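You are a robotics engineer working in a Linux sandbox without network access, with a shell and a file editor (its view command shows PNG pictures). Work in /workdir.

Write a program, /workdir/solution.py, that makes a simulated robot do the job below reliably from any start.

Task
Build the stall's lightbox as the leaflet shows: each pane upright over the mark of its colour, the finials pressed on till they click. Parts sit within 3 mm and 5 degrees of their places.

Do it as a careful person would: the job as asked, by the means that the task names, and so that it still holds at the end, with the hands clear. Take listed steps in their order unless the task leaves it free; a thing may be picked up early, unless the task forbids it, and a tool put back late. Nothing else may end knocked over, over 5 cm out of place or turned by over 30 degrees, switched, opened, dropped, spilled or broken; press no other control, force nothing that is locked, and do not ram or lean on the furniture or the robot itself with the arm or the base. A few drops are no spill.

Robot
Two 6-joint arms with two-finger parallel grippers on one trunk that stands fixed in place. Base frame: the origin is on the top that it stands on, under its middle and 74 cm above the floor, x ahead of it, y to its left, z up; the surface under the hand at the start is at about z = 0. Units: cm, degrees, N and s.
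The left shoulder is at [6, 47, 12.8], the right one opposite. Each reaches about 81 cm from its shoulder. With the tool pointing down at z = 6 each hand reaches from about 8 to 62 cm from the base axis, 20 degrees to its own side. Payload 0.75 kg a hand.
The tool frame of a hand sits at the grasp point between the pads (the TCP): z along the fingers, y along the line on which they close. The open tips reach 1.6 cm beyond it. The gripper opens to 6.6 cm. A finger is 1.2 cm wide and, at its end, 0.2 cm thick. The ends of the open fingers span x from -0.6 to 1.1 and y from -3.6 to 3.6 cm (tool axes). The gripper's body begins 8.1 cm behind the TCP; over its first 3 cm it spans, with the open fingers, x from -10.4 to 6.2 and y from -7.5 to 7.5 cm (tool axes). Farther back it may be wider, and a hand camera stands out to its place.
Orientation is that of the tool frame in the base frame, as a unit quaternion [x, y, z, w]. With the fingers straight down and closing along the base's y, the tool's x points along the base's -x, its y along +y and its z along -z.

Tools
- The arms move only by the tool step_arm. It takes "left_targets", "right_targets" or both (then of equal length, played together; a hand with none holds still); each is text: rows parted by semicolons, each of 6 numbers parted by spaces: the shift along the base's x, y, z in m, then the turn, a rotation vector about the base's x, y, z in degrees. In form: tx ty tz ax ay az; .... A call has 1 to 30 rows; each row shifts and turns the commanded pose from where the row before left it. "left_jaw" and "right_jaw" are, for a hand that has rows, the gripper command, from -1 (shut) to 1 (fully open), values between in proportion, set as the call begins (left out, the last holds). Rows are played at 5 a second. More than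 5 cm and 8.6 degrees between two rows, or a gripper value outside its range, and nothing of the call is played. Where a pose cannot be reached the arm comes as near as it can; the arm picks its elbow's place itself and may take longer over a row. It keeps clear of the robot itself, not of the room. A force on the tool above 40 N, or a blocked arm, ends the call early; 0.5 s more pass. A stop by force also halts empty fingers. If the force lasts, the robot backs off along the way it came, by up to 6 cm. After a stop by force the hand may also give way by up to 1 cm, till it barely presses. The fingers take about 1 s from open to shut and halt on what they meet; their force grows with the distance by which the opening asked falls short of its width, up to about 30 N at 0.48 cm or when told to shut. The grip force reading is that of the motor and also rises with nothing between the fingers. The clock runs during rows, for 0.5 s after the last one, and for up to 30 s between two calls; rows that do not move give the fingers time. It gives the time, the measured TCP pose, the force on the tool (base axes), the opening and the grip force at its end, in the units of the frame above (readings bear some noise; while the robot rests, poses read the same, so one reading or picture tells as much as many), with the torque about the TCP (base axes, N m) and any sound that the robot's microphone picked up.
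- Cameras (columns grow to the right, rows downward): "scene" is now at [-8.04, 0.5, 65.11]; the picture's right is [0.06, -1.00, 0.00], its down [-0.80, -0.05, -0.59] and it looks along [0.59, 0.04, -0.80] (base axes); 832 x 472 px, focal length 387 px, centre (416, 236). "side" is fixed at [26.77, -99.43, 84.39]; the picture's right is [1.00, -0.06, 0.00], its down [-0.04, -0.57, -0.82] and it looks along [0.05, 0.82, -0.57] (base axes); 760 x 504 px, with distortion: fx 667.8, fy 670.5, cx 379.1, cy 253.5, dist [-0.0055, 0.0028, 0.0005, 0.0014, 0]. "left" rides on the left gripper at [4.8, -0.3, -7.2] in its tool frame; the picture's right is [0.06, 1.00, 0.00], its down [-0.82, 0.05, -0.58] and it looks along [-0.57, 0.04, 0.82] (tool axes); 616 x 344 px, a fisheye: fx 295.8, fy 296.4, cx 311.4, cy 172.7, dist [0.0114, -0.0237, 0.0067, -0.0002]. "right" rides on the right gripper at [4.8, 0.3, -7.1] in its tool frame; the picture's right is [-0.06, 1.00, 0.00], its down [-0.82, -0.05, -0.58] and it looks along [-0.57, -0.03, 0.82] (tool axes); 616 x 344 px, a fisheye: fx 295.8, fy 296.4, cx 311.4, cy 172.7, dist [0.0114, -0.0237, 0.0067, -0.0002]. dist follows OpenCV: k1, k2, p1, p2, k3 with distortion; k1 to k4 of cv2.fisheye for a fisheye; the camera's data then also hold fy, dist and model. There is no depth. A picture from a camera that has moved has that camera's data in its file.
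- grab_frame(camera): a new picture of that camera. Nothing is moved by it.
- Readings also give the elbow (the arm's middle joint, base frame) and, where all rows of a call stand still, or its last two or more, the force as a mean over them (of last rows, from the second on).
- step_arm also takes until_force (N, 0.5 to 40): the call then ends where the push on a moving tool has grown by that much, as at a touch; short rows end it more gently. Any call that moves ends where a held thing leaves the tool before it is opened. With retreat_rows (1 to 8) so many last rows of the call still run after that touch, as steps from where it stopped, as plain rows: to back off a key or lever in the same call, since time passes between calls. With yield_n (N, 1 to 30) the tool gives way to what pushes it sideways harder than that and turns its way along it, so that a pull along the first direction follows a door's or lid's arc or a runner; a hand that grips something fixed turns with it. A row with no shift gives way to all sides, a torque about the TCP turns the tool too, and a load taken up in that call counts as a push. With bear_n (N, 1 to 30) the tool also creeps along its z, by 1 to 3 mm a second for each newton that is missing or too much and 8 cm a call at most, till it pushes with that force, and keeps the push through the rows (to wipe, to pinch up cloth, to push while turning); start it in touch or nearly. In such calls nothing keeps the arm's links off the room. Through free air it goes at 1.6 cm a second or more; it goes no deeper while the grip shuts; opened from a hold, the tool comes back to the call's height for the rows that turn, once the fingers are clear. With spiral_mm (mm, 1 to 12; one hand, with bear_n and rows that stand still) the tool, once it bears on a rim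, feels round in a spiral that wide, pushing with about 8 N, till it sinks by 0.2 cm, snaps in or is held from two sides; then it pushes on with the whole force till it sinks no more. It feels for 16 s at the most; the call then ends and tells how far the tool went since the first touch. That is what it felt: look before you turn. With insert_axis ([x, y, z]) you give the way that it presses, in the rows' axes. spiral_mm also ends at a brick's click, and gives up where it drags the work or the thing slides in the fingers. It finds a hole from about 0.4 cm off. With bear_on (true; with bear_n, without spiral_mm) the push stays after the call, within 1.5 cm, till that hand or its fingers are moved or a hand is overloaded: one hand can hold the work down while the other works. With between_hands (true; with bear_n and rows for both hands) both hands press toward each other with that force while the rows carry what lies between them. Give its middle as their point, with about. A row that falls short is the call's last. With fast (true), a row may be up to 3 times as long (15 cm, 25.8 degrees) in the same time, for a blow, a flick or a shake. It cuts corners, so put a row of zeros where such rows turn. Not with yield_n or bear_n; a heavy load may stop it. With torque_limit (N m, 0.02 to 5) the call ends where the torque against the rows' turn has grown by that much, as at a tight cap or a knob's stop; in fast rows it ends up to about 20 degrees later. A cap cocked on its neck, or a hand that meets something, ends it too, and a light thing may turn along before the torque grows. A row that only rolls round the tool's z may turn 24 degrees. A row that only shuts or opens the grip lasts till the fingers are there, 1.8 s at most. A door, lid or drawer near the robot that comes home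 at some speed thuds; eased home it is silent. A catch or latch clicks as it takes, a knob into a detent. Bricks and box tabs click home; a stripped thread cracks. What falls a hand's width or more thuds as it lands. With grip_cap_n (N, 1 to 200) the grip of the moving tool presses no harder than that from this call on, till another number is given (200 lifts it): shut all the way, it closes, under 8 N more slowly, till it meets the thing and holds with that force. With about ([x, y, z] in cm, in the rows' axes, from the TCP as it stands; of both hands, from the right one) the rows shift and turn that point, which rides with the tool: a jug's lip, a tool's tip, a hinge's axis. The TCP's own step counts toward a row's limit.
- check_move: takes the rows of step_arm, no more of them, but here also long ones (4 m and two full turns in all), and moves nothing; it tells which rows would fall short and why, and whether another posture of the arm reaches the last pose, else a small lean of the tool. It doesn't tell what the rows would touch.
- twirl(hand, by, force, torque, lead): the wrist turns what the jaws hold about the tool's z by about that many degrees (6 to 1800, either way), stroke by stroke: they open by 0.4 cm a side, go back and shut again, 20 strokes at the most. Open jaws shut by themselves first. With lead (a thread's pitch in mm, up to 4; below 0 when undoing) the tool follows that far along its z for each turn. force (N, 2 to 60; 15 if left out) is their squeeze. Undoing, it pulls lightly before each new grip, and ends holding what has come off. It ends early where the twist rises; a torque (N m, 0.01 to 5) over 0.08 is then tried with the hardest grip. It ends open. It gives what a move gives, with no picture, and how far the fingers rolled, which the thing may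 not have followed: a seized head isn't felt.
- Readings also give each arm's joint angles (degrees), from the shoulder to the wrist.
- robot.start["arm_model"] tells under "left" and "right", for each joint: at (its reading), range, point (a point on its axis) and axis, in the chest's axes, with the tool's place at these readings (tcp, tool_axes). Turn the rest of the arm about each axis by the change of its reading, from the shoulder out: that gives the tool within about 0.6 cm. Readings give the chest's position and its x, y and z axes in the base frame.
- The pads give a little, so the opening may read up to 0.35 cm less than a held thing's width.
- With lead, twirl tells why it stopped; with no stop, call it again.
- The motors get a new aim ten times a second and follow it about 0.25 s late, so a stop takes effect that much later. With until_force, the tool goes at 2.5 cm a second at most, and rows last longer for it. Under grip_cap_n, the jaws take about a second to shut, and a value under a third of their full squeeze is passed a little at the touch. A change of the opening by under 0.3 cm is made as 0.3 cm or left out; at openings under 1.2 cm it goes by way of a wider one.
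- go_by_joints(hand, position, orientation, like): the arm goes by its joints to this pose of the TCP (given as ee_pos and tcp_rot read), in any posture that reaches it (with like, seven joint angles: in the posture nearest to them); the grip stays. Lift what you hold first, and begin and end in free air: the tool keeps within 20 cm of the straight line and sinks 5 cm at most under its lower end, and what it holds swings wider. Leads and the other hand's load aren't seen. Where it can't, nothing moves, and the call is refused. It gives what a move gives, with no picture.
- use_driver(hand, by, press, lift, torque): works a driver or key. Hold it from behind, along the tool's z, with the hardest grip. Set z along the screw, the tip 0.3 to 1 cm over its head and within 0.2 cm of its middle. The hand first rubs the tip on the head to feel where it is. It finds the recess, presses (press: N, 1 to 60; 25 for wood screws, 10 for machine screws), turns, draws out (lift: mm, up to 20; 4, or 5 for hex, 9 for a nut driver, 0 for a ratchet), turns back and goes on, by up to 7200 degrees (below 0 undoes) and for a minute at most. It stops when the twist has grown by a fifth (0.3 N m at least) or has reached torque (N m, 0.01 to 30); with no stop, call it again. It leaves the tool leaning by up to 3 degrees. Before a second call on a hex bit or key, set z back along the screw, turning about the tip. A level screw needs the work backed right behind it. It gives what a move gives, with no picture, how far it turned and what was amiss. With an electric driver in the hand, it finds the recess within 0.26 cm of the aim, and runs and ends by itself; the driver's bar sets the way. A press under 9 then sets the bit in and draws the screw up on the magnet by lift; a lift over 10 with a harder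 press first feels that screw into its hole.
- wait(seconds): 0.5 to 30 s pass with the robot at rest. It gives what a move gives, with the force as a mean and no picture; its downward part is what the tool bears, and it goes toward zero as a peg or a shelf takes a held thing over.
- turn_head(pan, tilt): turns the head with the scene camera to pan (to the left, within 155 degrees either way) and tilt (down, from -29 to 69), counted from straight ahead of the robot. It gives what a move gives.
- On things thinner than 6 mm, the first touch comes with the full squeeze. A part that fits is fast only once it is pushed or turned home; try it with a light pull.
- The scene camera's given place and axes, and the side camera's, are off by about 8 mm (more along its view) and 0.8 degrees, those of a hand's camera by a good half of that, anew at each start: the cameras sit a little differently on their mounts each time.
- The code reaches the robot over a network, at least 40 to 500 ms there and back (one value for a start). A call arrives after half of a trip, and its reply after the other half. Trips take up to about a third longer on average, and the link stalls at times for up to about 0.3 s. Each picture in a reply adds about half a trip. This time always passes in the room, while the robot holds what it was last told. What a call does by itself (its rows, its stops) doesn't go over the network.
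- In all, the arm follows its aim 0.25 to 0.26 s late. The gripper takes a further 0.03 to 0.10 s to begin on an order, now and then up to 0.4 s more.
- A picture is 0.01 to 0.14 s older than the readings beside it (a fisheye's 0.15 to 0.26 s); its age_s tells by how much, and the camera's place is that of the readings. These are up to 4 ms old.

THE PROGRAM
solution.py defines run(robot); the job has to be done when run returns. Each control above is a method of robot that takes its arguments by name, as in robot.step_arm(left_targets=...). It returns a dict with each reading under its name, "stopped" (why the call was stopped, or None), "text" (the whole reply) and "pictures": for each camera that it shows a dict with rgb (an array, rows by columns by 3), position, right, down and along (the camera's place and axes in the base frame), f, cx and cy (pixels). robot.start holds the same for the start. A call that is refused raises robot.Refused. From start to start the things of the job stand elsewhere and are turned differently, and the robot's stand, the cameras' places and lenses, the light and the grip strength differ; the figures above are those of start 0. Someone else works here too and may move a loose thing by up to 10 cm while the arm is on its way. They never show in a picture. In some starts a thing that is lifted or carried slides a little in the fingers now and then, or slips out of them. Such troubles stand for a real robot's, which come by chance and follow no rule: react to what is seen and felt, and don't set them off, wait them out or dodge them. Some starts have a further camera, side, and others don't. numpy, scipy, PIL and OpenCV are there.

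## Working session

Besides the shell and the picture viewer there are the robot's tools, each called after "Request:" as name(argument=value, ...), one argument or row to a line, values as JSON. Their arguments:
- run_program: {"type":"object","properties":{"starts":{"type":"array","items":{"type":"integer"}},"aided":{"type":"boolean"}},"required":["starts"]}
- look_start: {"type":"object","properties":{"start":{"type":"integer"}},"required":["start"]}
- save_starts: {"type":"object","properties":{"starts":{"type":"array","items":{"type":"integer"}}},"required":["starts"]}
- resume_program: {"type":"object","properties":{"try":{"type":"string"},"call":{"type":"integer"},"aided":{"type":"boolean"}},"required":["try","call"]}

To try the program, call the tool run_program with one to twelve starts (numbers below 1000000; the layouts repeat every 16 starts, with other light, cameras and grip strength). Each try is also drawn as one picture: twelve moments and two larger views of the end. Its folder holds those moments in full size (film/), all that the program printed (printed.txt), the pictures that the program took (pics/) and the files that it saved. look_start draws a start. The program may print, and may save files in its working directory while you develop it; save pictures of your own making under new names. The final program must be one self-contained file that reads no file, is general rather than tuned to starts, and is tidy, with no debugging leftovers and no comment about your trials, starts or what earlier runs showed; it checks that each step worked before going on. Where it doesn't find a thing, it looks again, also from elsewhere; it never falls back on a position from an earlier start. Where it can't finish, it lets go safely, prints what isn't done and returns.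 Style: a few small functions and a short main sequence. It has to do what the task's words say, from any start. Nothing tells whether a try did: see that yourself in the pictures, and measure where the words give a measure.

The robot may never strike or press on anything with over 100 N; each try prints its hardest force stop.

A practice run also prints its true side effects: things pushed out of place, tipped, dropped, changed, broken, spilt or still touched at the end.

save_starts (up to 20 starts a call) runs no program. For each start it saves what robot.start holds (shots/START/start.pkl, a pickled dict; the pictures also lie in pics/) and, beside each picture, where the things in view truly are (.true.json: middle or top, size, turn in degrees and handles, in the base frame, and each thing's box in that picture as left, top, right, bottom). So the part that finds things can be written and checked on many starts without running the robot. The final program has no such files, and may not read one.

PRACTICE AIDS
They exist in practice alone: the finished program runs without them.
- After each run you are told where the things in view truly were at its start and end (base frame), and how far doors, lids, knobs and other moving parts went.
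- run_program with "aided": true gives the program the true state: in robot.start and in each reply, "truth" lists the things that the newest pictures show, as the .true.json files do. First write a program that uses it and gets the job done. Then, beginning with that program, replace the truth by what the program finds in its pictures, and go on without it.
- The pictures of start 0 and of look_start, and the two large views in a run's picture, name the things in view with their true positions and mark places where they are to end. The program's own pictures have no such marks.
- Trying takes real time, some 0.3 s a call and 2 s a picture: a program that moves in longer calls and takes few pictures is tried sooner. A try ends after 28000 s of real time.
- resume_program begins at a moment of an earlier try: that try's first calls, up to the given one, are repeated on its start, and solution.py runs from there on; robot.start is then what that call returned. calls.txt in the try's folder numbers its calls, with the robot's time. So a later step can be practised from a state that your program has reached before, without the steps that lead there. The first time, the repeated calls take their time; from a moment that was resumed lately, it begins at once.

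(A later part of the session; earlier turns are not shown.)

```bash
cd /workdir; wc -l src/*.py dev/*.py; cat dev/mk.sh; cat src/a_geom.py src/b_arm.py
```

```text
    92 src/a_geom.py
   172 src/b_arm.py
    86 src/c_parts.py
   333 src/d_vision.py
   166 src/e_bench.py
   168 src/f_survey.py
   155 src/g_plan.py
   282 src/h_handle.py
    34 dev/base0.py
    45 dev/base1.py
    32 dev/cam0.py
    82 dev/dbg.py
    15 dev/draw.py
    47 dev/dry.py
     6 dev/e10.py
    17 dev/e11.py
    26 dev/e2.py
    54 dev/e3.py
    31 dev/e4.py
    32 dev/e5.py
    38 dev/e6.py
    33 dev/e7.py
    16 dev/e8.py
    25 dev/e9.py
     7 dev/guard.py
    35 dev/kin.py
    44 dev/lib.py
    18 dev/mont.py
    73 dev/pl0.py
    10 dev/plot.py
    17 dev/refit.py
    20 dev/t1.py
    15 dev/t10.py
    38 dev/t11.py
     8 dev/t12.py
     8 dev/t13.py
    19 dev/t14.py
    20 dev/t15.py
    20 dev/t16.py
    13 dev/t17.py
    17 dev/t18.py
    19 dev/t19.py
    16 dev/t2.py
    17 dev/t20.py
    10 dev/t21.py
    35 dev/t22.py
    15 dev/t23.py
    11 dev/t24.py
    22 dev/t25.py
    18 dev/t26.py
    18 dev/t27.py
    16 dev/t28.py
    18 dev/t29.py
    17 dev/t3.py
     8 dev/t4.py
    16 dev/t5.py
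    32 dev/t6.py
    34 dev/t7.py
    15 dev/t8.py
    27 dev/t9.py
    28 dev/t9b.py
  2761 total
#!/bin/bash
# mk.sh [dev files...]: solution.py = sources + practice-only files
cd /workdir; cat src/*.py "$@" > solution.py; python3 -m py_compile solution.py
"""Builds the stall lightbox: candle, posts, panes, roof, finials.

Units are cm and degrees. Poses are 4x4 matrices in the plinth's frame: its origin is on the
table under the plinth's middle, its axes run along the plinth's sides. The plinth also serves
as the target on which both arms and their cameras are calibrated.
"""
import collections
import copy
import functools
import itertools

import cv2
import numpy as np
from scipy.ndimage import gaussian_filter1d
from scipy.optimize import least_squares
from scipy.spatial.distance import cdist
from scipy.spatial.transform import Rotation

X, Y, Z = np.eye(3)
inv, norm = np.linalg.inv, np.linalg.norm


class Trouble(Exception):
    """A step did not work out."""


# ---------------------------------------------------------------- geometry

def shift(x=0.0, y=0.0, z=0.0):
    T = np.eye(4)
    T[:3, 3] = x, y, z
    return T


def turn(axis, degrees):
    """Turn about axis 0, 1 or 2; an array of angles gives an array of poses."""
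    a = np.radians(degrees)
    T = np.zeros(np.shape(a) + (4, 4)) + np.eye(4)
    i, j = (axis + 1) % 3, (axis + 2) % 3
    T[..., i, i] = T[..., j, j] = np.cos(a)
    T[..., j, i], T[..., i, j] = np.sin(a), -np.sin(a)
    return T


def nudge(v):
    """Pose from a shift and a rotation vector in degrees; rows of them give an array of poses."""
    v = np.array(v, float)
    T = np.zeros(v.shape[:-1] + (4, 4)) + np.eye(4)
    T[..., :3, :3], T[..., :3, 3] = Rotation.from_rotvec(v[..., 3:], degrees=True).as_matrix(), v[..., :3]
    return T


def unnudge(T):
    return np.r_[T[:3, 3], Rotation.from_matrix(T[:3, :3]).as_rotvec(degrees=True)]


def gap_between(A, B):
    """Shift and turn, in the outer axes, that take pose A to pose B."""
    return np.r_[B[:3, 3] - A[:3, 3], unnudge(B @ inv(A))[3:]]


def moved(T, v):
    """Pose T shifted, and turned about its own origin, in the outer axes."""
    return shift(*T[:3, 3]) @ nudge(v) @ shift(*-T[:3, 3]) @ T


def apply(T, points):
    """Points moved by a pose, or by each of an array of poses."""
    return np.asarray(points, float) @ np.swapaxes(T[..., :3, :3], -1, -2) + (T[:3, 3] if T.ndim == 2 else T[:, None, :3, 3])


def unit(v):
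    return v / (norm(v, axis=-1, keepdims=True) + 1e-12)


def angle(a, b):
    return np.degrees(np.arccos(np.clip(unit(a) @ unit(b), -1, 1)))


def heading(v):
    return np.degrees(np.arctan2(v[1], v[0]))


def box_distance(points, boxes):
    """Distances of points (..., 3) from boxes, each a pose and three half sizes: (..., boxes)."""
    T = np.array([b[0] for b in boxes])
    local = (points @ np.hstack(T[:, :3, :3])).reshape(points.shape[:-1] + (-1, 3))
    out = np.abs(local - np.einsum('bi,bij->bj', T[:, :3, 3], T[:, :3, :3])) - [b[1] for b in boxes]
    return norm(np.maximum(out, 0), axis=-1) + np.minimum(out.max(-1), 0)


DOWN = turn(1, 180)


# ---------------------------------------------------------------- the arms

SIDES = {'left': 1, 'right': -1}
SHOULDER = (6.0, 47.0, 12.8)
CRANK, UPPER_ARM, FOREARM, HAND = 5.955, 30.0, 30.0, 20.0
JOINT_RANGE = np.array([[-100, 120], [-70, 66], [22, 165], [-165, 165], [16, 121], [-168, 168]])
# By how many degrees each joint lags behind its aim.
FRICTION = np.array([0.33, 0.68, 0.45, 0.2, 0.12, 0.28])
OPEN, PAD = 6.6, 0.35
# Spheres (x, y, z, radius) in the tool frame: rail, motor and wrist, camera, bracket.
HAND_BALLS = np.array([[x, y, -9.9, 1.9] for x in (-1.3, 1.3) for y in (-5.7, -3, 0, 3, 5.7)]
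                      + [[0, 0, z, 3.8] for z in (-13, -16.5, -20)]
                      + [[5.2, 0, -8.2, 1.7], [3.6, 0, -10.5, 1.5], [-4.5, 0, -12.5, 2.4]]
                      + [[-7.9, y, z, 2.6] for y in (-0.8, 0.8) for z in (-10.7, -12.6)])
# The same for one finger, with y counted from its pad.
FINGER_BALLS = np.array([[0, 0.15, 1.1, 0.5], [0, 0.3, 0.3, 0.6], [0.3, 0.5, -0.8, 0.7], [-0.3, 0.5, -0.8, 0.7],
                         [0.6, 0.8, -2.2, 0.9], [-0.6, 0.8, -2.2, 0.9], [1.1, 1.2, -4, 1.2],
                         [-1.1, 1.2, -4, 1.2], [1.3, 1.6, -6.4, 1.7], [-1.3, 1.6, -6.4, 1.7]]) + [PAD, 0, 0, 0]
# How far joint zeros, the camera's mount and the arm's foot may be off.
CALIBRATION_SPREAD = np.r_[1.2, 1, 1, 2.5, 1.5, 1.5, [0.5] * 3, [0.5] * 3, 2, 1.5, 0.2, 0.3, 0.3, 1]


def links(side, q):
    """Poses of the shoulder, the elbow and the tool in the base frame, for one or many postures."""
    q = np.moveaxis(np.asarray(q, float), -1, 0)
    shoulder = shift(SHOULDER[0], side * SHOULDER[1], SHOULDER[2]) @ turn(2, -side * q[0]) @ turn(1, q[1])
    elbow = shoulder @ shift(CRANK, 0, UPPER_ARM) @ turn(1, q[2])
    wrist = elbow @ shift(z=FOREARM) @ turn(2, -side * q[3]) @ turn(1, q[4]) @ turn(2, -side * q[5])
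    return shoulder, elbow, wrist @ shift(z=HAND)


def joints(side, T):
    """The elbow-up postures for tool poses in the base frame; NaN where they are out of reach."""
    w = T[..., :3, 3] - HAND * T[..., :3, 2] - np.multiply(SHOULDER, (1, side, 1))
    x, y, z = np.moveaxis(w, -1, 0)
    upper, kink = np.hypot(CRANK, UPPER_ARM), np.arctan2(CRANK, UPPER_ARM)
    cos = (x * x + y * y + z * z - upper ** 2 - FOREARM ** 2) / (2 * upper * FOREARM)
    bend = np.arccos(np.where(np.abs(cos) <= 1, cos, np.nan))
    swing = np.arctan2(y, x)
    lean = np.arctan2(np.hypot(x, y), z) - np.arctan2(FOREARM * np.sin(bend), upper + FOREARM * cos)
    W = turn(1, -np.degrees(lean + bend)) @ turn(2, -np.degrees(swing)) @ T
    return np.degrees(np.stack([-side * swing, lean - kink, bend + kink, -side * np.arctan2(W[..., 1, 2], W[..., 0, 2]),
                                np.arccos(np.clip(W[..., 2, 2], -1, 1)),
                                -side * np.arctan2(W[..., 2, 1], -W[..., 2, 0])], -1))


def slack(q):
    """Degrees left to the nearest joint limit; those of a nearly straight elbow give little reach and count less."""
    spare = np.minimum((q - JOINT_RANGE[:, 0]) * [1, 1, 0.3, 1, 1, 1], JOINT_RANGE[:, 1] - q)
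    return np.nan_to_num(spare.min(-1), nan=-99)


def read_pose(reply, name):
    T = shift(*reply[name + '_ee_pos'])
    T[:3, :3] = Rotation.from_quat(reply[name + '_tcp_rot']).as_matrix()
    return T


def camera_pose(picture):
    T = shift(*picture['position'])
    T[:3, :3] = Rotation.from_matrix(np.column_stack([picture[k] for k in ('right', 'down', 'along')])).as_matrix()
    return T


def hand_balls(gap):
    finger = FINGER_BALLS + [0, gap / 2, 0, 0]
    return np.vstack([finger, finger * [1, -1, 1, 1], HAND_BALLS])


class Arm:
    """One arm: its calibrated kinematics, its commanded and measured joints, and what it holds."""

    def __init__(self, robot, name):
        self.robot, self.name, self.side = robot, name, SIDES[name]
        self.held, self.grip, self.open_view, self.partner, self.clicks = None, None, None, None, 0
        self.read(robot.start)
        self.aim, self.bias, self.base = self.q, np.zeros(6), np.eye(4)
        self.nominal_mount = inv(read_pose(robot.start, name)) @ camera_pose(robot.start['pictures'][name])
        self.error = np.zeros(18)
        self.sightings, self.finger_sightings = [], []

    def read(self, reply):
        told = np.array(reply[self.name + '_joint angles'])[[0, 1, 3, 4, 5, 6]]
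        fine = joints(self.side, read_pose(reply, self.name))
        self.q = fine if np.abs(fine - told).max() < 1 else told
        self.gap = reply[self.name + '_finger_gap']
        self.force = np.array(reply[self.name + '_force'])
        self.clicks += any(sound in reply['text'].partition('heard')[2] for sound in ('snap', 'click'))
        if self.held:
            self.held.pose = self.tool() @ self.grip

    def foot(self, error=None):
        return nudge((self.error if error is None else error)[12:]) @ self.base

    def mount(self, error=None):
        return self.nominal_mount @ nudge((self.error if error is None else error)[6:12])

    def tool(self, q=None, error=None):
        q, error = self.q if q is None else q, self.error if error is None else error
        return self.foot(error) @ links(self.side, q + error[:6])[2]

    def posture(self, T):
        return joints(self.side, inv(self.foot()) @ T) - self.error[:6]

    def balls(self, q, gap=None, load=None):
        """Centres (postures, n, 3) and radii (n) of spheres that cover the arm and a load."""
        hand = np.vstack([hand_balls(self.gap if gap is None else gap)] + ([] if load is None else [load]))
        sets = (np.array([[1.5, 0, z, 4.5] for z in (10, 17, 24, 30)]),
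                np.array([[0, 0, z, 3.8] for z in (0, 5, 10, 15, 20, 25)]), hand)
        poses = links(self.side, np.atleast_2d(q) + self.error[:6])
        centres = [apply(self.foot() @ T, b[:, :3]) for T, b in zip(poses, sets)]
        return np.concatenate(centres, 1), np.vstack(sets)[:, 3]

    def play(self, postures, opening=None, **options):
        """Sends postures as rows, one after the other."""
        if (slack(np.array(postures)) < -3).any():
            raise Trouble('a pose is out of the %s arm\'s reach' % self.name)
        lead_in = np.linspace(self.aim, postures[0], int(np.abs(postures[0] - self.aim).sum() / 4) + 1, endpoint=False)
        poses = links(self.side, np.vstack([lead_in, postures]))[2]
        rows = [' '.join('%.7f' % v for v in gap_between(a, b) / [100, 100, 100, 1, 1, 1])
                for a, b in zip(poses, poses[1:])]
        if opening is not None:
            options[self.name + '_jaw'] = float(np.clip(2 * opening / OPEN - 1, -1, 1))
        for i in range(0, len(rows), 30):
            reply = self.robot.step_arm(**{self.name + '_targets': '; '.join(rows[i:i + 30])}, **options)
            self.read(reply)
            self.partner.read(reply)
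            if reply['stopped'] or 'out of reach' in reply['text']:
                self.aim = self.q
                raise Trouble('the %s arm was stopped: %s' % (self.name, reply['stopped']))
        self.aim = np.array(postures[-1], float)

    def follow(self, corners, speed=1.0, **options):
        """Moves through postures along straight lines in joint space, easing in and out."""
        corners = np.vstack([self.aim, corners])
        dense = np.vstack([np.linspace(a, b, 40, endpoint=False) for a, b in zip(corners, corners[1:])] + [corners[-1]])
        T = links(self.side, dense)[2]
        turned = np.degrees(norm(np.diff(T[:, :3, :3], axis=0), axis=(1, 2))) / np.sqrt(2)
        cost = np.max([norm(np.diff(T[:, :3, 3], axis=0), axis=1) / 3.5, turned / 6.4,
                       np.abs(np.diff(dense, axis=0)).max(1) / 9], axis=0)
        way = np.r_[0, np.cumsum(cost + 1e-9)] / speed
        steps = np.r_[0.5, np.ones(max(0, int(np.ceil(way[-1] - 1)))), 0.5]
        marks = np.cumsum(steps) / steps.sum() * way[-1]
        self.play(np.column_stack([np.interp(marks, way, column) for column in dense.T]), **options)
        self.bias = self.aim - self.q - 0.7 * FRICTION * np.clip((corners[-1] - corners[-2]) / 2, -1, 1)

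    def creep(self, T, learn=0.6, **options):
        """Moves the tool along a straight line, leading each joint by its friction.

        In free air, `learn` is the share of the miss at the end that corrects later moves.
        """
        start = self.tool()
        v = gap_between(start, T)
        rows = int(np.ceil(max(2, norm(v[:3]) / 0.8 + 1.5, norm(v[3:]) / 3)))
        shares = np.linspace(0, 1, rows + 1)
        path = self.posture(np.array([moved(start, v * s) for s in shares + 0.3 * shares * (1 - shares)]))
        way = np.clip(np.diff(path, axis=0) * rows / 0.12, -1, 1)
        self.play(path[1:] + self.bias + FRICTION * way, **options)
        self.bias = self.bias + learn * np.clip(path[-1] - self.q, -1, 1)

    def settle(self, T, held=np.eye(4), within=0.07):
        """Creeps till the tool, or a point that rides with it, stands over its goal."""
        for _ in range(4):
            self.creep(T)
            miss = gap_between(self.tool() @ held, T @ held)
            if norm(miss[:3] * [1, 1, 0.5]) < within:
                return

    def jaws(self, opening):
        self.play([self.aim] * int(2 + abs(opening - self.gap)), opening)
```

```bash
cd /workdir; cat src/c_parts.py src/d_vision.py
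```

```text
# ---------------------------------------------------------------- the kit

BOARD_TOP, PLINTH_TOP = 0.8, 3.9
BOARD_HALF, PLINTH_HALF, PITCH = (16.0, 40.0), 7.4, 5.45
TENON, POST_BODY, PIN, ROOF_PLATE = 1.6, 12.6, 1.9, 0.6
PANE_SIZE = (0.4, 10.0, 12.5)
EAVES = PLINTH_TOP + POST_BODY
COLOURS = ('pink', 'yellow', 'orange', 'green')
WIDTH = {'candle': 3.8, 'post': 1.8, 'pane': 0.4, 'roof': 2.05, 'finial': 1.7}


def block(x, y, z0, z1, at=(0, 0)):
    """A box with half sizes x and y that reaches from z0 to z1."""
    return shift(at[0], at[1], (z0 + z1) / 2), np.array([x, y, (z1 - z0) / 2])


# A part's origin is the middle of its foot, with z up when it is in place.
BLOCKS = {
    'candle': [block(1.8, 1.8, 0, 4.6), block(0.5, 0.5, 4.6, 6.7)],
    'post': [block(0.9, 0.9, TENON, TENON + POST_BODY), block(0.57, 0.57, 0, TENON),
             block(0.3, 0.3, TENON + POST_BODY, TENON + POST_BODY + PIN)],
    'pane': [block(PANE_SIZE[0] / 2, PANE_SIZE[1] / 2, 0, PANE_SIZE[2])],
    'roof': [block(7.5, 7.5, 0, ROOF_PLATE), block(3.8, 3.8, ROOF_PLATE, 1.6), block(2.2, 2.2, 1.6, 3.0),
             block(0.9, 0.9, 3.0, 5.4)],
    'finial': [block(0.8, 0.8, 0, 2.6)],
}


def cuboid(box):
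    return apply(box[0], np.array(list(itertools.product((-1, 1), repeat=3))) * box[1])


def lathe(*profile):
    """Vertices of a round solid from pairs of radius and height."""
    return np.vstack([(turn(2, np.arange(20) * 18.0) @ [r, 0, z, 1])[:, :3] for r, z in profile])


# The convex solids whose outlines are looked for, with their paint.
SOLIDS = {
    'candle': [(lathe((1.9, 0), (1.9, 4.5)), 'wax'), (lathe((0.3, 4.7), (0.57, 5.3), (0.47, 5.9), (0.08, 6.7)), 'flame')],
    'post': [(cuboid(BLOCKS['post'][0]), 'wood'), (cuboid(BLOCKS['post'][1]), 'wood'),
             (lathe((0.35, 14.2), (0.35, 15.75), (0.17, 16.1)), 'brass')],
    'pane': [(cuboid(BLOCKS['pane'][0]), None)],
    'roof': [(cuboid(BLOCKS['roof'][0]), 'red'), (lathe((1.03, 3.0), (1.03, 4.4), (0.7, 5.4)), 'brass')],
    'finial': [(lathe((0.85, 0), (0.85, 1.6), (0.55, 2.15), (0.12, 2.6)), 'brass')],
}


class Part:
    def __init__(self, kind, pose, colour=None):
        self.kind, self.pose, self.colour, self.placed = kind, pose, colour, False
        self.spread = np.r_[0.5, 0.5, 0.1, 1, 1, 3]

    def edges(self, view):
        boxes = self.boxes()
        return [(*silhouette(view, self.pose, vertices), paint or self.colour, boxes[:k] + boxes[k + 1:])
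                for k, (vertices, paint) in enumerate(SOLIDS[self.kind])]

    def __str__(self):
        return '%s %s' % (self.colour, self.kind) if self.kind == 'pane' else self.kind

    def boxes(self):
        return [(self.pose @ T, half) for T, half in BLOCKS[self.kind]]

    def balls(self, grip):
        """Spheres that cover the part, in the frame of a tool that holds it with that grip."""
        rows = []
        for T, half in BLOCKS[self.kind]:
            r = np.clip(half.min(), 0.7, 1.8)
            axes = [np.linspace(-1, 1, int(np.ceil(h / r / 1.2))) * (h - r) if h > 1.2 * r else [0] for h in half]
            rows += [np.r_[apply(grip @ T, p), r] for p in itertools.product(*axes)]
        return np.array(rows)


FLOOR = [block(100, 150, -10, 0), block(*BOARD_HALF, 0, BOARD_TOP)]
FURNITURE = [block(7.8, 7.8, 0, PLINTH_TOP),
             (shift(17, 0, 0) @ turn(1, 32) @ shift(3, 0, 16), np.array([3, 24, 16])),
             block(5, 150, 0, 120, (40, 0)), block(13, 11, 0, 9, (-2, -54))]
MAST = shift(0, 0, 0) @ turn(1, -9) @ shift(z=35), np.array([4, 4, 35])
HOLDERS = {'post': block(1.25, 1.25, 0, 1.9), 'pane': block(0.9, 3.9, 0, 1.9)}
# Room that is kept free as long as it is not known where the parts stand.
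UNKNOWN = block(BOARD_HALF[0], BOARD_HALF[1], 0, 17.2)
QUARTERS = turn(2, np.arange(4) * 90.0)
CORNERS = QUARTERS @ shift(-PITCH, -PITCH, PLINTH_TOP - TENON)


# ---------------------------------------------------------------- seeing

# How far a colour may stray from a paint, and the paint's shades from shadow to gloss, relative to white.
PAINTS = {
    'red': (0.24, [(0.42, 0.05, 0.05), (0.82, 0.17, 0.15), (0.82, 0.48, 0.44)]),
    'brass': (0.2, [(0.3, 0.19, 0.04), (0.8, 0.57, 0.12), (1.1, 0.98, 0.45)]),
    'wax': (0.2, [(0.45, 0.4, 0.32), (1.14, 1.12, 1.06)]),
    'flame': (0.2, [(0.45, 0.33, 0.12), (0.85, 0.7, 0.33), (1.05, 0.98, 0.55)]),
    'wood': (0.12, [(0.06, 0.025, 0.015), (0.2, 0.09, 0.05), (0.42, 0.25, 0.17)]),
    'black': (0.15, [(0, 0, 0), (0.25, 0.25, 0.25)]),
    'pink': (0.15, [(0.35, 0.13, 0.12), (0.5, 0.27, 0.3), (0.95, 0.64, 0.76), (1.04, 0.84, 0.97)]),
    'yellow': (0.18, [(0.44, 0.3, 0.11), (0.62, 0.54, 0.26), (0.95, 0.88, 0.47), (1.1, 1.06, 0.72)]),
    'orange': (0.18, [(0.42, 0.19, 0.04), (0.66, 0.38, 0.11), (0.97, 0.7, 0.24), (1.12, 0.92, 0.44)]),
    'green': (0.2, [(0.22, 0.28, 0.07), (0.55, 0.76, 0.35), (0.86, 1.03, 0.64)]),
}


@functools.cache
def paint_table(paint):
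    tolerance, shades = PAINTS[paint]
    colours = np.indices((64, 64, 64)).reshape(3, -1).T / 50
    shades = np.linspace(shades[:-1], shades[1:], 12).reshape(-1, 3)
    dim = np.eye(3) - 0.4 / 3
    stray = cdist(colours @ dim, shades @ dim).min(1)
    return np.float32(np.clip(1.15 - stray / tolerance, 0, 1)).reshape(64, 64, 64)


def likeness(rgb, paint):
    """How well white-balanced colours match a paint, from 0 to 1."""
    cell = np.clip(rgb * 50 + 0.5, 0, 63).astype(int)
    return paint_table(paint)[cell[..., 0], cell[..., 1], cell[..., 2]]


def sample(image, pixels):
    flat = np.float32(pixels).reshape(-1, 2)
    flat = np.pad(flat, ((0, -len(flat) % 1000 + 1000), (0, 0))).reshape(-1, 1000, 2)
    found = cv2.remap(image, flat, None, cv2.INTER_LINEAR, borderMode=cv2.BORDER_REPLICATE)
    return found.reshape((-1,) + image.shape[2:])[:pixels.size // 2].reshape(pixels.shape[:-1] + image.shape[2:])


class View:
    """A white-balanced picture with the pose of its camera."""

    def __init__(self, picture, pose, spread, arm=None):
        rgb = np.float32(picture['rgb'])
        few = rgb[::4, ::4].reshape(-1, 3)
        self.rgb = rgb / np.median(few[few.min(1) >= np.percentile(few.min(1), 84)], axis=0)
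        self.pose, self.spread, self.arm = pose, np.array(spread, float), arm
        self.focal = np.array([picture['f'], picture.get('fy', picture['f'])])
        self.centre = np.array([picture['cx'], picture['cy']])
        self.bend = np.r_[picture['dist'][3::-1], 1] if picture.get('model') == 'fisheye' else None
        self.balls, self.fingers = np.zeros((0, 4)), np.zeros(rgb.shape[:2], np.uint8)
        self.carried, self.maps = {}, {}

    def of(self, thing):
        """This view, its camera moved along with a thing that has been carried on since."""
        view = copy.copy(self)
        view.pose = self.carried.get(thing, np.eye(4)) @ self.pose
        return view

    def cover_fingers(self, mount, gap):
        """Marks where the camera's own fingers are in the picture."""
        corners = np.vstack([FINGERTIP, FINGER_REST]) + [0, gap / 2, 0]
        rim = np.linspace(corners, np.roll(corners, -1, axis=0), 5, axis=1).reshape(-1, 3)
        self.fingers = np.zeros_like(self.fingers)
        for mirror in (1, -1):
            polygon = [np.int32(self.pixels(apply(self.pose @ inv(mount), rim * [1, mirror, 1])))]
            cv2.polylines(cv2.fillPoly(self.fingers, polygon, 1), polygon, True, 1, 7)

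    @property
    def eye(self):
        return self.pose[:3, 3]

    def pixels(self, points):
        v = (points - self.eye) @ self.pose[:3, :3]
        if self.bend is None:
            return v[..., :2] / np.maximum(v[..., 2:], 1e-3) * self.focal + self.centre
        t = np.arctan2(norm(v[..., :2], axis=-1), v[..., 2])
        return unit(v[..., :2]) * (t * np.polyval(self.bend, np.minimum(t * t, 2)))[..., None] * self.focal + self.centre

    def rays(self, pixels):
        w = (np.asarray(pixels, float) - self.centre) / self.focal
        r = norm(w, axis=-1, keepdims=True)
        t = np.arctan(r) if self.bend is None else r
        for _ in range(0 if self.bend is None else 5):
            t = r / np.polyval(self.bend, t * t)
        return np.concatenate([unit(w) * np.sin(t), np.cos(t)], -1) @ self.pose[:3, :3].T

    def on_level(self, pixels, z):
        rays = self.rays(pixels)
        return self.eye + rays * (z - self.eye[2]) / np.minimum(rays[..., 2:], -1e-3)

    def painted(self, paint, blur=0.0):
        """Where the picture shows a paint (without one, the picture itself), blurred by about so many pixels."""
        blur = 1.5 ** round(np.log(np.clip(blur, 0.2, 12)) / np.log(1.5))
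        if (paint, 0) not in self.maps:
            self.maps[paint, 0] = likeness(self.rgb, paint) if paint else self.rgb
        if (paint, blur) not in self.maps:
            self.maps[paint, blur] = cv2.GaussianBlur(self.maps[paint, 0], (0, 0), blur)
        return self.maps[paint, blur]

    def frames(self, pixels):
        """Which pixels lie in the picture, beside the camera's own fingers."""
        inside = ((pixels > 5) & (pixels < np.array(self.rgb.shape[1::-1]) - 6)).all(-1)
        return inside & (sample(self.fingers, pixels) == 0) & ((self.bend is None) | (norm(pixels - self.centre, axis=-1) < 300))

    def shows(self, points, boxes=()):
        """Which points are in the picture and not behind an arm or a box."""
        return self.frames(self.pixels(points)) & ~hidden(self.eye, points, self.balls, boxes)


def hidden(eye, points, balls, boxes):
    """Which points lie behind a sphere or a box, as seen from the eye."""
    rays, ranges = unit(points - eye), norm(points - eye, axis=1)[:, None]
    to_ball = balls[:, :3] - eye
    along = rays @ to_ball.T
    behind = ((along > 0) & (along < ranges + 0.3) & ((to_ball ** 2).sum(1) - along ** 2 < balls[:, 3] ** 2)).any(1)
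    if not boxes:
        return behind
    T, half = np.array([b[0] for b in boxes]), np.array([b[1] for b in boxes]) - 0.04
    local = np.einsum('bi,bij->bj', eye - T[:, :3, 3], T[:, :3, :3])
    slope = 1 / ((rays @ np.hstack(T[:, :3, :3])).reshape(len(points), -1, 3) + 1e-9)
    near, far = (-half - local) * slope, (half - local) * slope
    enter, leave = np.minimum(near, far).max(2), np.maximum(near, far).min(2)
    return behind | ((enter < leave) & (enter > 0) & (enter < ranges - 0.1)).any(1)


def along_edges(view, pose, starts, ends, spacing=4.0):
    """Points about `spacing` pixels apart on edges, and the edges' directions there."""
    lengths = norm(view.pixels(apply(pose, ends)) - view.pixels(apply(pose, starts)), axis=1)
    reach = np.r_[0, np.cumsum(np.minimum(lengths, 400))]
    marks = np.arange(spacing / 2, reach[-1], spacing)
    i = np.searchsorted(reach, marks) - 1
    share = (marks - reach[i]) / (reach[i + 1] - reach[i])
    keep = (lengths[i] < 12) | (np.minimum(share, 1 - share) * lengths[i] > 2)
    return (starts[i] + share[:, None] * (ends - starts)[i])[keep], unit(ends - starts)[i][keep]


def silhouette(view, pose, vertices):
    """Edges round a convex solid as the camera sees it, with the solid on their right in the picture."""
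    v = apply(inv(view.pose) @ pose, vertices)
    ahead = unit(unit(v).mean(0))
    right = unit(np.cross(Y, ahead))
    flat = np.c_[v @ right, v @ np.cross(ahead, right)] / (v @ ahead)[:, None]
    hull = cv2.convexHull(np.float32(flat * 1000), returnPoints=False)[:, 0]
    return vertices[hull], vertices[np.roll(hull, -1)]


def normals_in(view, points, directions):
    """Pixels of edge points, and the normals there that point away from the edge's right."""
    pixels = view.pixels(points)
    tangents = unit(view.pixels(points + 0.02 * directions) - pixels)
    return pixels, tangents[:, ::-1] * [1, -1]


def outline(view, thing, others=()):
    """The thing's visible edges: (points in its own frame, directions, paint on their right) each."""
    found = []
    for starts, ends, paint, boxes in thing.edges(view):
        points, directions = along_edges(view, thing.pose, starts, ends)
        if len(points):
            seen = view.shows(apply(thing.pose, points), boxes + [b for o in others if o is not thing for b in o.boxes()])
            if seen.any():
                found.append((points[seen], directions[seen], paint))
    return found


def trace(view, thing, others, reach):
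    """Finds the thing's edges within `reach` pixels: points, pixels found, normals, and how many were sought."""
    found, sought = [(np.zeros((0, 3)), np.zeros((0, 2)), np.zeros((0, 2)))], 0
    steps = np.arange(-reach - 3, reach + 3.01, 0.5)
    for points, directions, paint in outline(view, thing, others):
        pixels, normals = normals_in(view, apply(thing.pose, points), directions @ thing.pose[:3, :3].T)
        line = pixels[:, None] + steps[:, None] * normals[:, None]
        profile = np.mean([sample(view.rgb, line + d * normals[:, None, ::-1] * [1, -1]) for d in (-1.3, 0, 1.3)], axis=0)
        # The lens blurs linear light, so an edge lies where that changes fastest.
        sharp, slope = (norm(gaussian_filter1d(p, 1.6, axis=1, order=1), axis=2) for p in (profile ** 2.2, profile))
        match = likeness(profile, paint)
        before, at, after = sharp[:, 4:-6], sharp[:, 5:-5], sharp[:, 6:-4]
        inside, outside = np.maximum(match[:, :-10], match[:, 1:-9]), np.minimum(match[:, 8:-2], match[:, 10:])
        step = inside - outside * (0.3 if paint == 'wax' else 1)
        score = (at >= before) * (at > after) * step * np.minimum(slope[:, 5:-5] / 0.03, 1)
        rows, best = np.arange(len(points)), (score * (1 - 0.4 * (steps[5:-5] / reach) ** 2)).argmax(1)
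        a, b, c = before[rows, best], at[rows, best], after[rows, best]
        offset = steps[5 + best] + 0.25 * (a - c) / np.minimum(a - 2 * b + c, -1e-9)
        good = score[rows, best] > 0.25
        found.append((points[good], (pixels + offset[:, None] * normals)[good], normals[good]))
        sought += len(points)
    return [np.vstack(column) for column in zip(*found)] + [sought]


def adjust(views, things, others=(), reaches=(6, 3, 2)):
    """Moves cameras and things, within their spreads, till the things' edges fit the pictures.

    Each gets `doubt`, the covariance of its pose; each thing also `fit`, the share of its edge
    points that lie on an edge in the pictures, and `support`, their number.
    """
    items = list(views) + list(things)
    begin = [item.pose for item in items]
    prior = [inv(np.diag(i.spread ** 2) if np.ndim(i.spread) == 1 else i.spread) for i in items]
    slots = {id(item): slice(6 * k, 6 * k + 6) for k, item in enumerate(items)}
    for reach in reaches:
        traced = [(v, t, *trace(v.of(t), t, list(things) + list(others), reach)) for v in views for t in things]
        for _ in range(3):
            H, g = np.zeros((6 * len(items),) * 2), np.zeros(6 * len(items))
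            for item, start, weight in zip(items, begin, prior):
                s = slots[id(item)]
                H[s, s], g[s] = weight, weight @ gap_between(item.pose, start)
            hits = {id(t): np.zeros(2) for t in things}
            for view, thing, points, targets, normals, sought in traced:
                P = apply(thing.pose, points)
                at = view.of(thing).pixels(P + np.vstack([np.zeros(3), np.eye(3) * 0.01])[:, None])
                miss = ((targets - at[0]) * normals).sum(1)
                slope = ((at[1:] - at[0]) * normals).sum(2).T / 0.01
                J = np.zeros((len(P), len(g)))
                for item, sign in ((thing, 1), (view, -1)):
                    J[:, slots[id(item)]] = sign * np.c_[slope, np.radians(np.cross(P - item.pose[:3, 3], slope))]
                weight = 2.5 / (1 + len(P) / 80) / (1 + (miss / (0.3 * reach)) ** 2)
                # An outline may also look evenly swollen or shrunk by a fraction of a pixel.
                swell, firmness = J.T @ weight, weight.sum() + 10
                H += J.T @ (J * weight[:, None]) - np.outer(swell, swell) / firmness
                g += J.T @ (miss * weight) - swell * (miss @ weight) / firmness
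                hits[id(thing)] += (np.abs(miss) < 1.3).sum(), sought
            step = np.linalg.solve(H, g)
            for item in items:
                item.pose = moved(item.pose, step[slots[id(item)]])
    covariance = inv(H)
    for item in items:
        item.doubt = covariance[slots[id(item)], slots[id(item)]]
    for thing in things:
        thing.support, thing.fit = hits[id(thing)][0], hits[id(thing)][0] / max(1, hits[id(thing)][1])


def contrast(views, thing, others, poses, depth):
    """For poses near its own, how much more the thing's paint shows just inside its edges than just outside."""
    total, count = np.zeros(len(poses)), 1e-9
    for view in (v.of(thing) for v in views):
        for points, directions, paint in outline(view, thing, others):
            step = len(points) // 40 + 1
            rays = points[::step] - apply(inv(thing.pose), view.eye)
            out = depth * unit(np.cross(directions[::step], rays))
            blur = 0.5 * depth * view.focal[0] / norm(rays, axis=1).mean()
            pixels = view.pixels(apply(poses, np.vstack([points[::step] - out, points[::step] + out])))
            inside, outside = np.split(sample(view.painted(paint, blur), pixels), 2, axis=1)
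            if paint == 'wax':
                # Wax is nearly as white as the board, so any change of shade counts.
                change = norm(np.subtract(*np.split(sample(view.painted(None, blur), pixels), 2, axis=1)), axis=2)
                outside = outside * np.exp(-change / 0.25)
            total, count = total + step * (inside - outside).sum(1), count + step * len(rays)
    return total / count


def search(views, thing, others, ways, depths=(0.7, 0.4, 0.2)):
    """Moves a thing to where it stands out best; `ways` are rows of shift and turn, each a likely move."""
    start, best, random = thing.pose, np.zeros((1, len(ways))), np.random.default_rng(0)
    for k, depth in enumerate(depths):
        cloud = np.vstack([best, random.choice(best, 500) + random.normal(size=(500, len(ways))) * 0.4 ** k])
        poses = moved(start, cloud @ ways)
        score = contrast(views, thing, others, poses, depth) - 0.012 * (cloud ** 2).sum(1)
        best, thing.pose = cloud[np.argsort(-score)[:8]], poses[score.argmax()]
    return score.max()


def grid(step, *extents):
    """Shifts a step apart, up to these extents along x, y and z."""
    return np.array(list(itertools.product(*[np.arange(-int(e / step), int(e / step) + 1) * step for e in extents])))


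def square(half_x, half_y, z, T=np.eye(4), inward=True):
    """Edges of a level rectangle; seen from above, its inside (or else its outside) is on their right."""
    corners = apply(T, [[half_x, half_y, z], [half_x, -half_y, z], [-half_x, -half_y, z], [-half_x, half_y, z]])
    corners = corners if inward else corners[::-1]
    return corners, np.roll(corners, -1, axis=0)


class Plinth:
    """The plinth as a target: the edges of its colour marks, its sockets and its far corners."""
    pose, spread = np.eye(4), np.full(6, 1e-4)

    def boxes(self):
        return [block(PLINTH_HALF, PLINTH_HALF, 0, PLINTH_TOP)]

    def edges(self, view):
        pieces = []
        for Q in turn(2, np.arange(4) * 90.0):
            far = apply(inv(self.pose @ Q), view.eye)[0] < 5
            starts, ends = square(0.545, 3.57, PLINTH_TOP, Q @ shift(6.59), False)
            pieces += [(starts[[0, 1, 3]], ends[[0, 1, 3]]) if far else (starts, ends),
                       square(0.66, 0.66, PLINTH_TOP, Q @ shift(PITCH, PITCH), False)]
            if far:
                rim = apply(Q, [[PLINTH_HALF, y, PLINTH_TOP] for y in (PLINTH_HALF, 4, -4, -PLINTH_HALF)])
                pieces.append((rim[::2], rim[1::2]))
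        return [(*map(np.vstack, zip(*pieces)), 'red', [])]


# The outline of a fingertip as its own camera sees it, in the tool frame, with y counted from the pad.
FINGERTIP = np.array([[1.32, 0.81, -0.31], [0.89, 0.0, 1.71], [-0.1, -0.04, 1.63], [-0.86, 0.12, -1.01]])
FINGER_REST = np.array([[-2.6, 0.3, -7], [-1, 7, -7.5], [3.6, 7, -5], [2.8, 3.4, -2.4], [1.9, 1.8, -2.3]])


class Fingertips:
    spread = np.r_[[0.8] * 3, [0.5] * 3]

    def __init__(self, pose, gap):
        self.pose, self.gap = pose, gap

    def boxes(self):
        return []

    def edges(self, view):
        line = FINGERTIP + [0, self.gap / 2, 0]
        other = line[::-1] * [1, -1, 1]
        return [(np.vstack([line[1:], other[1:]]), np.vstack([line[:-1], other[:-1]]), 'black', [])]


def pose_miss(predicted, seen, doubt):
    return np.linalg.solve(np.linalg.cholesky(doubt), gap_between(predicted, seen))


def calibrate(arm):
    """Fits the arm's joint zeros, camera mount and foot to all that its camera has seen."""
    play = np.diag(np.r_[[0.1] * 3, [0.25] * 3] ** 2)

    def misses(error):
        mount = arm.mount(error)
        cameras = arm.tool(np.array([q for q, _, _ in arm.sightings]), error) @ mount
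        return np.concatenate([error / CALIBRATION_SPREAD]
                              + [pose_miss(T, seen, doubt + play) for T, (_, seen, doubt) in zip(cameras, arm.sightings)]
                              + [pose_miss(inv(mount), seen, doubt + play / 25) for seen, doubt in arm.finger_sightings])

    arm.error = least_squares(misses, arm.error, loss='soft_l1', f_scale=2, max_nfev=25).x
```

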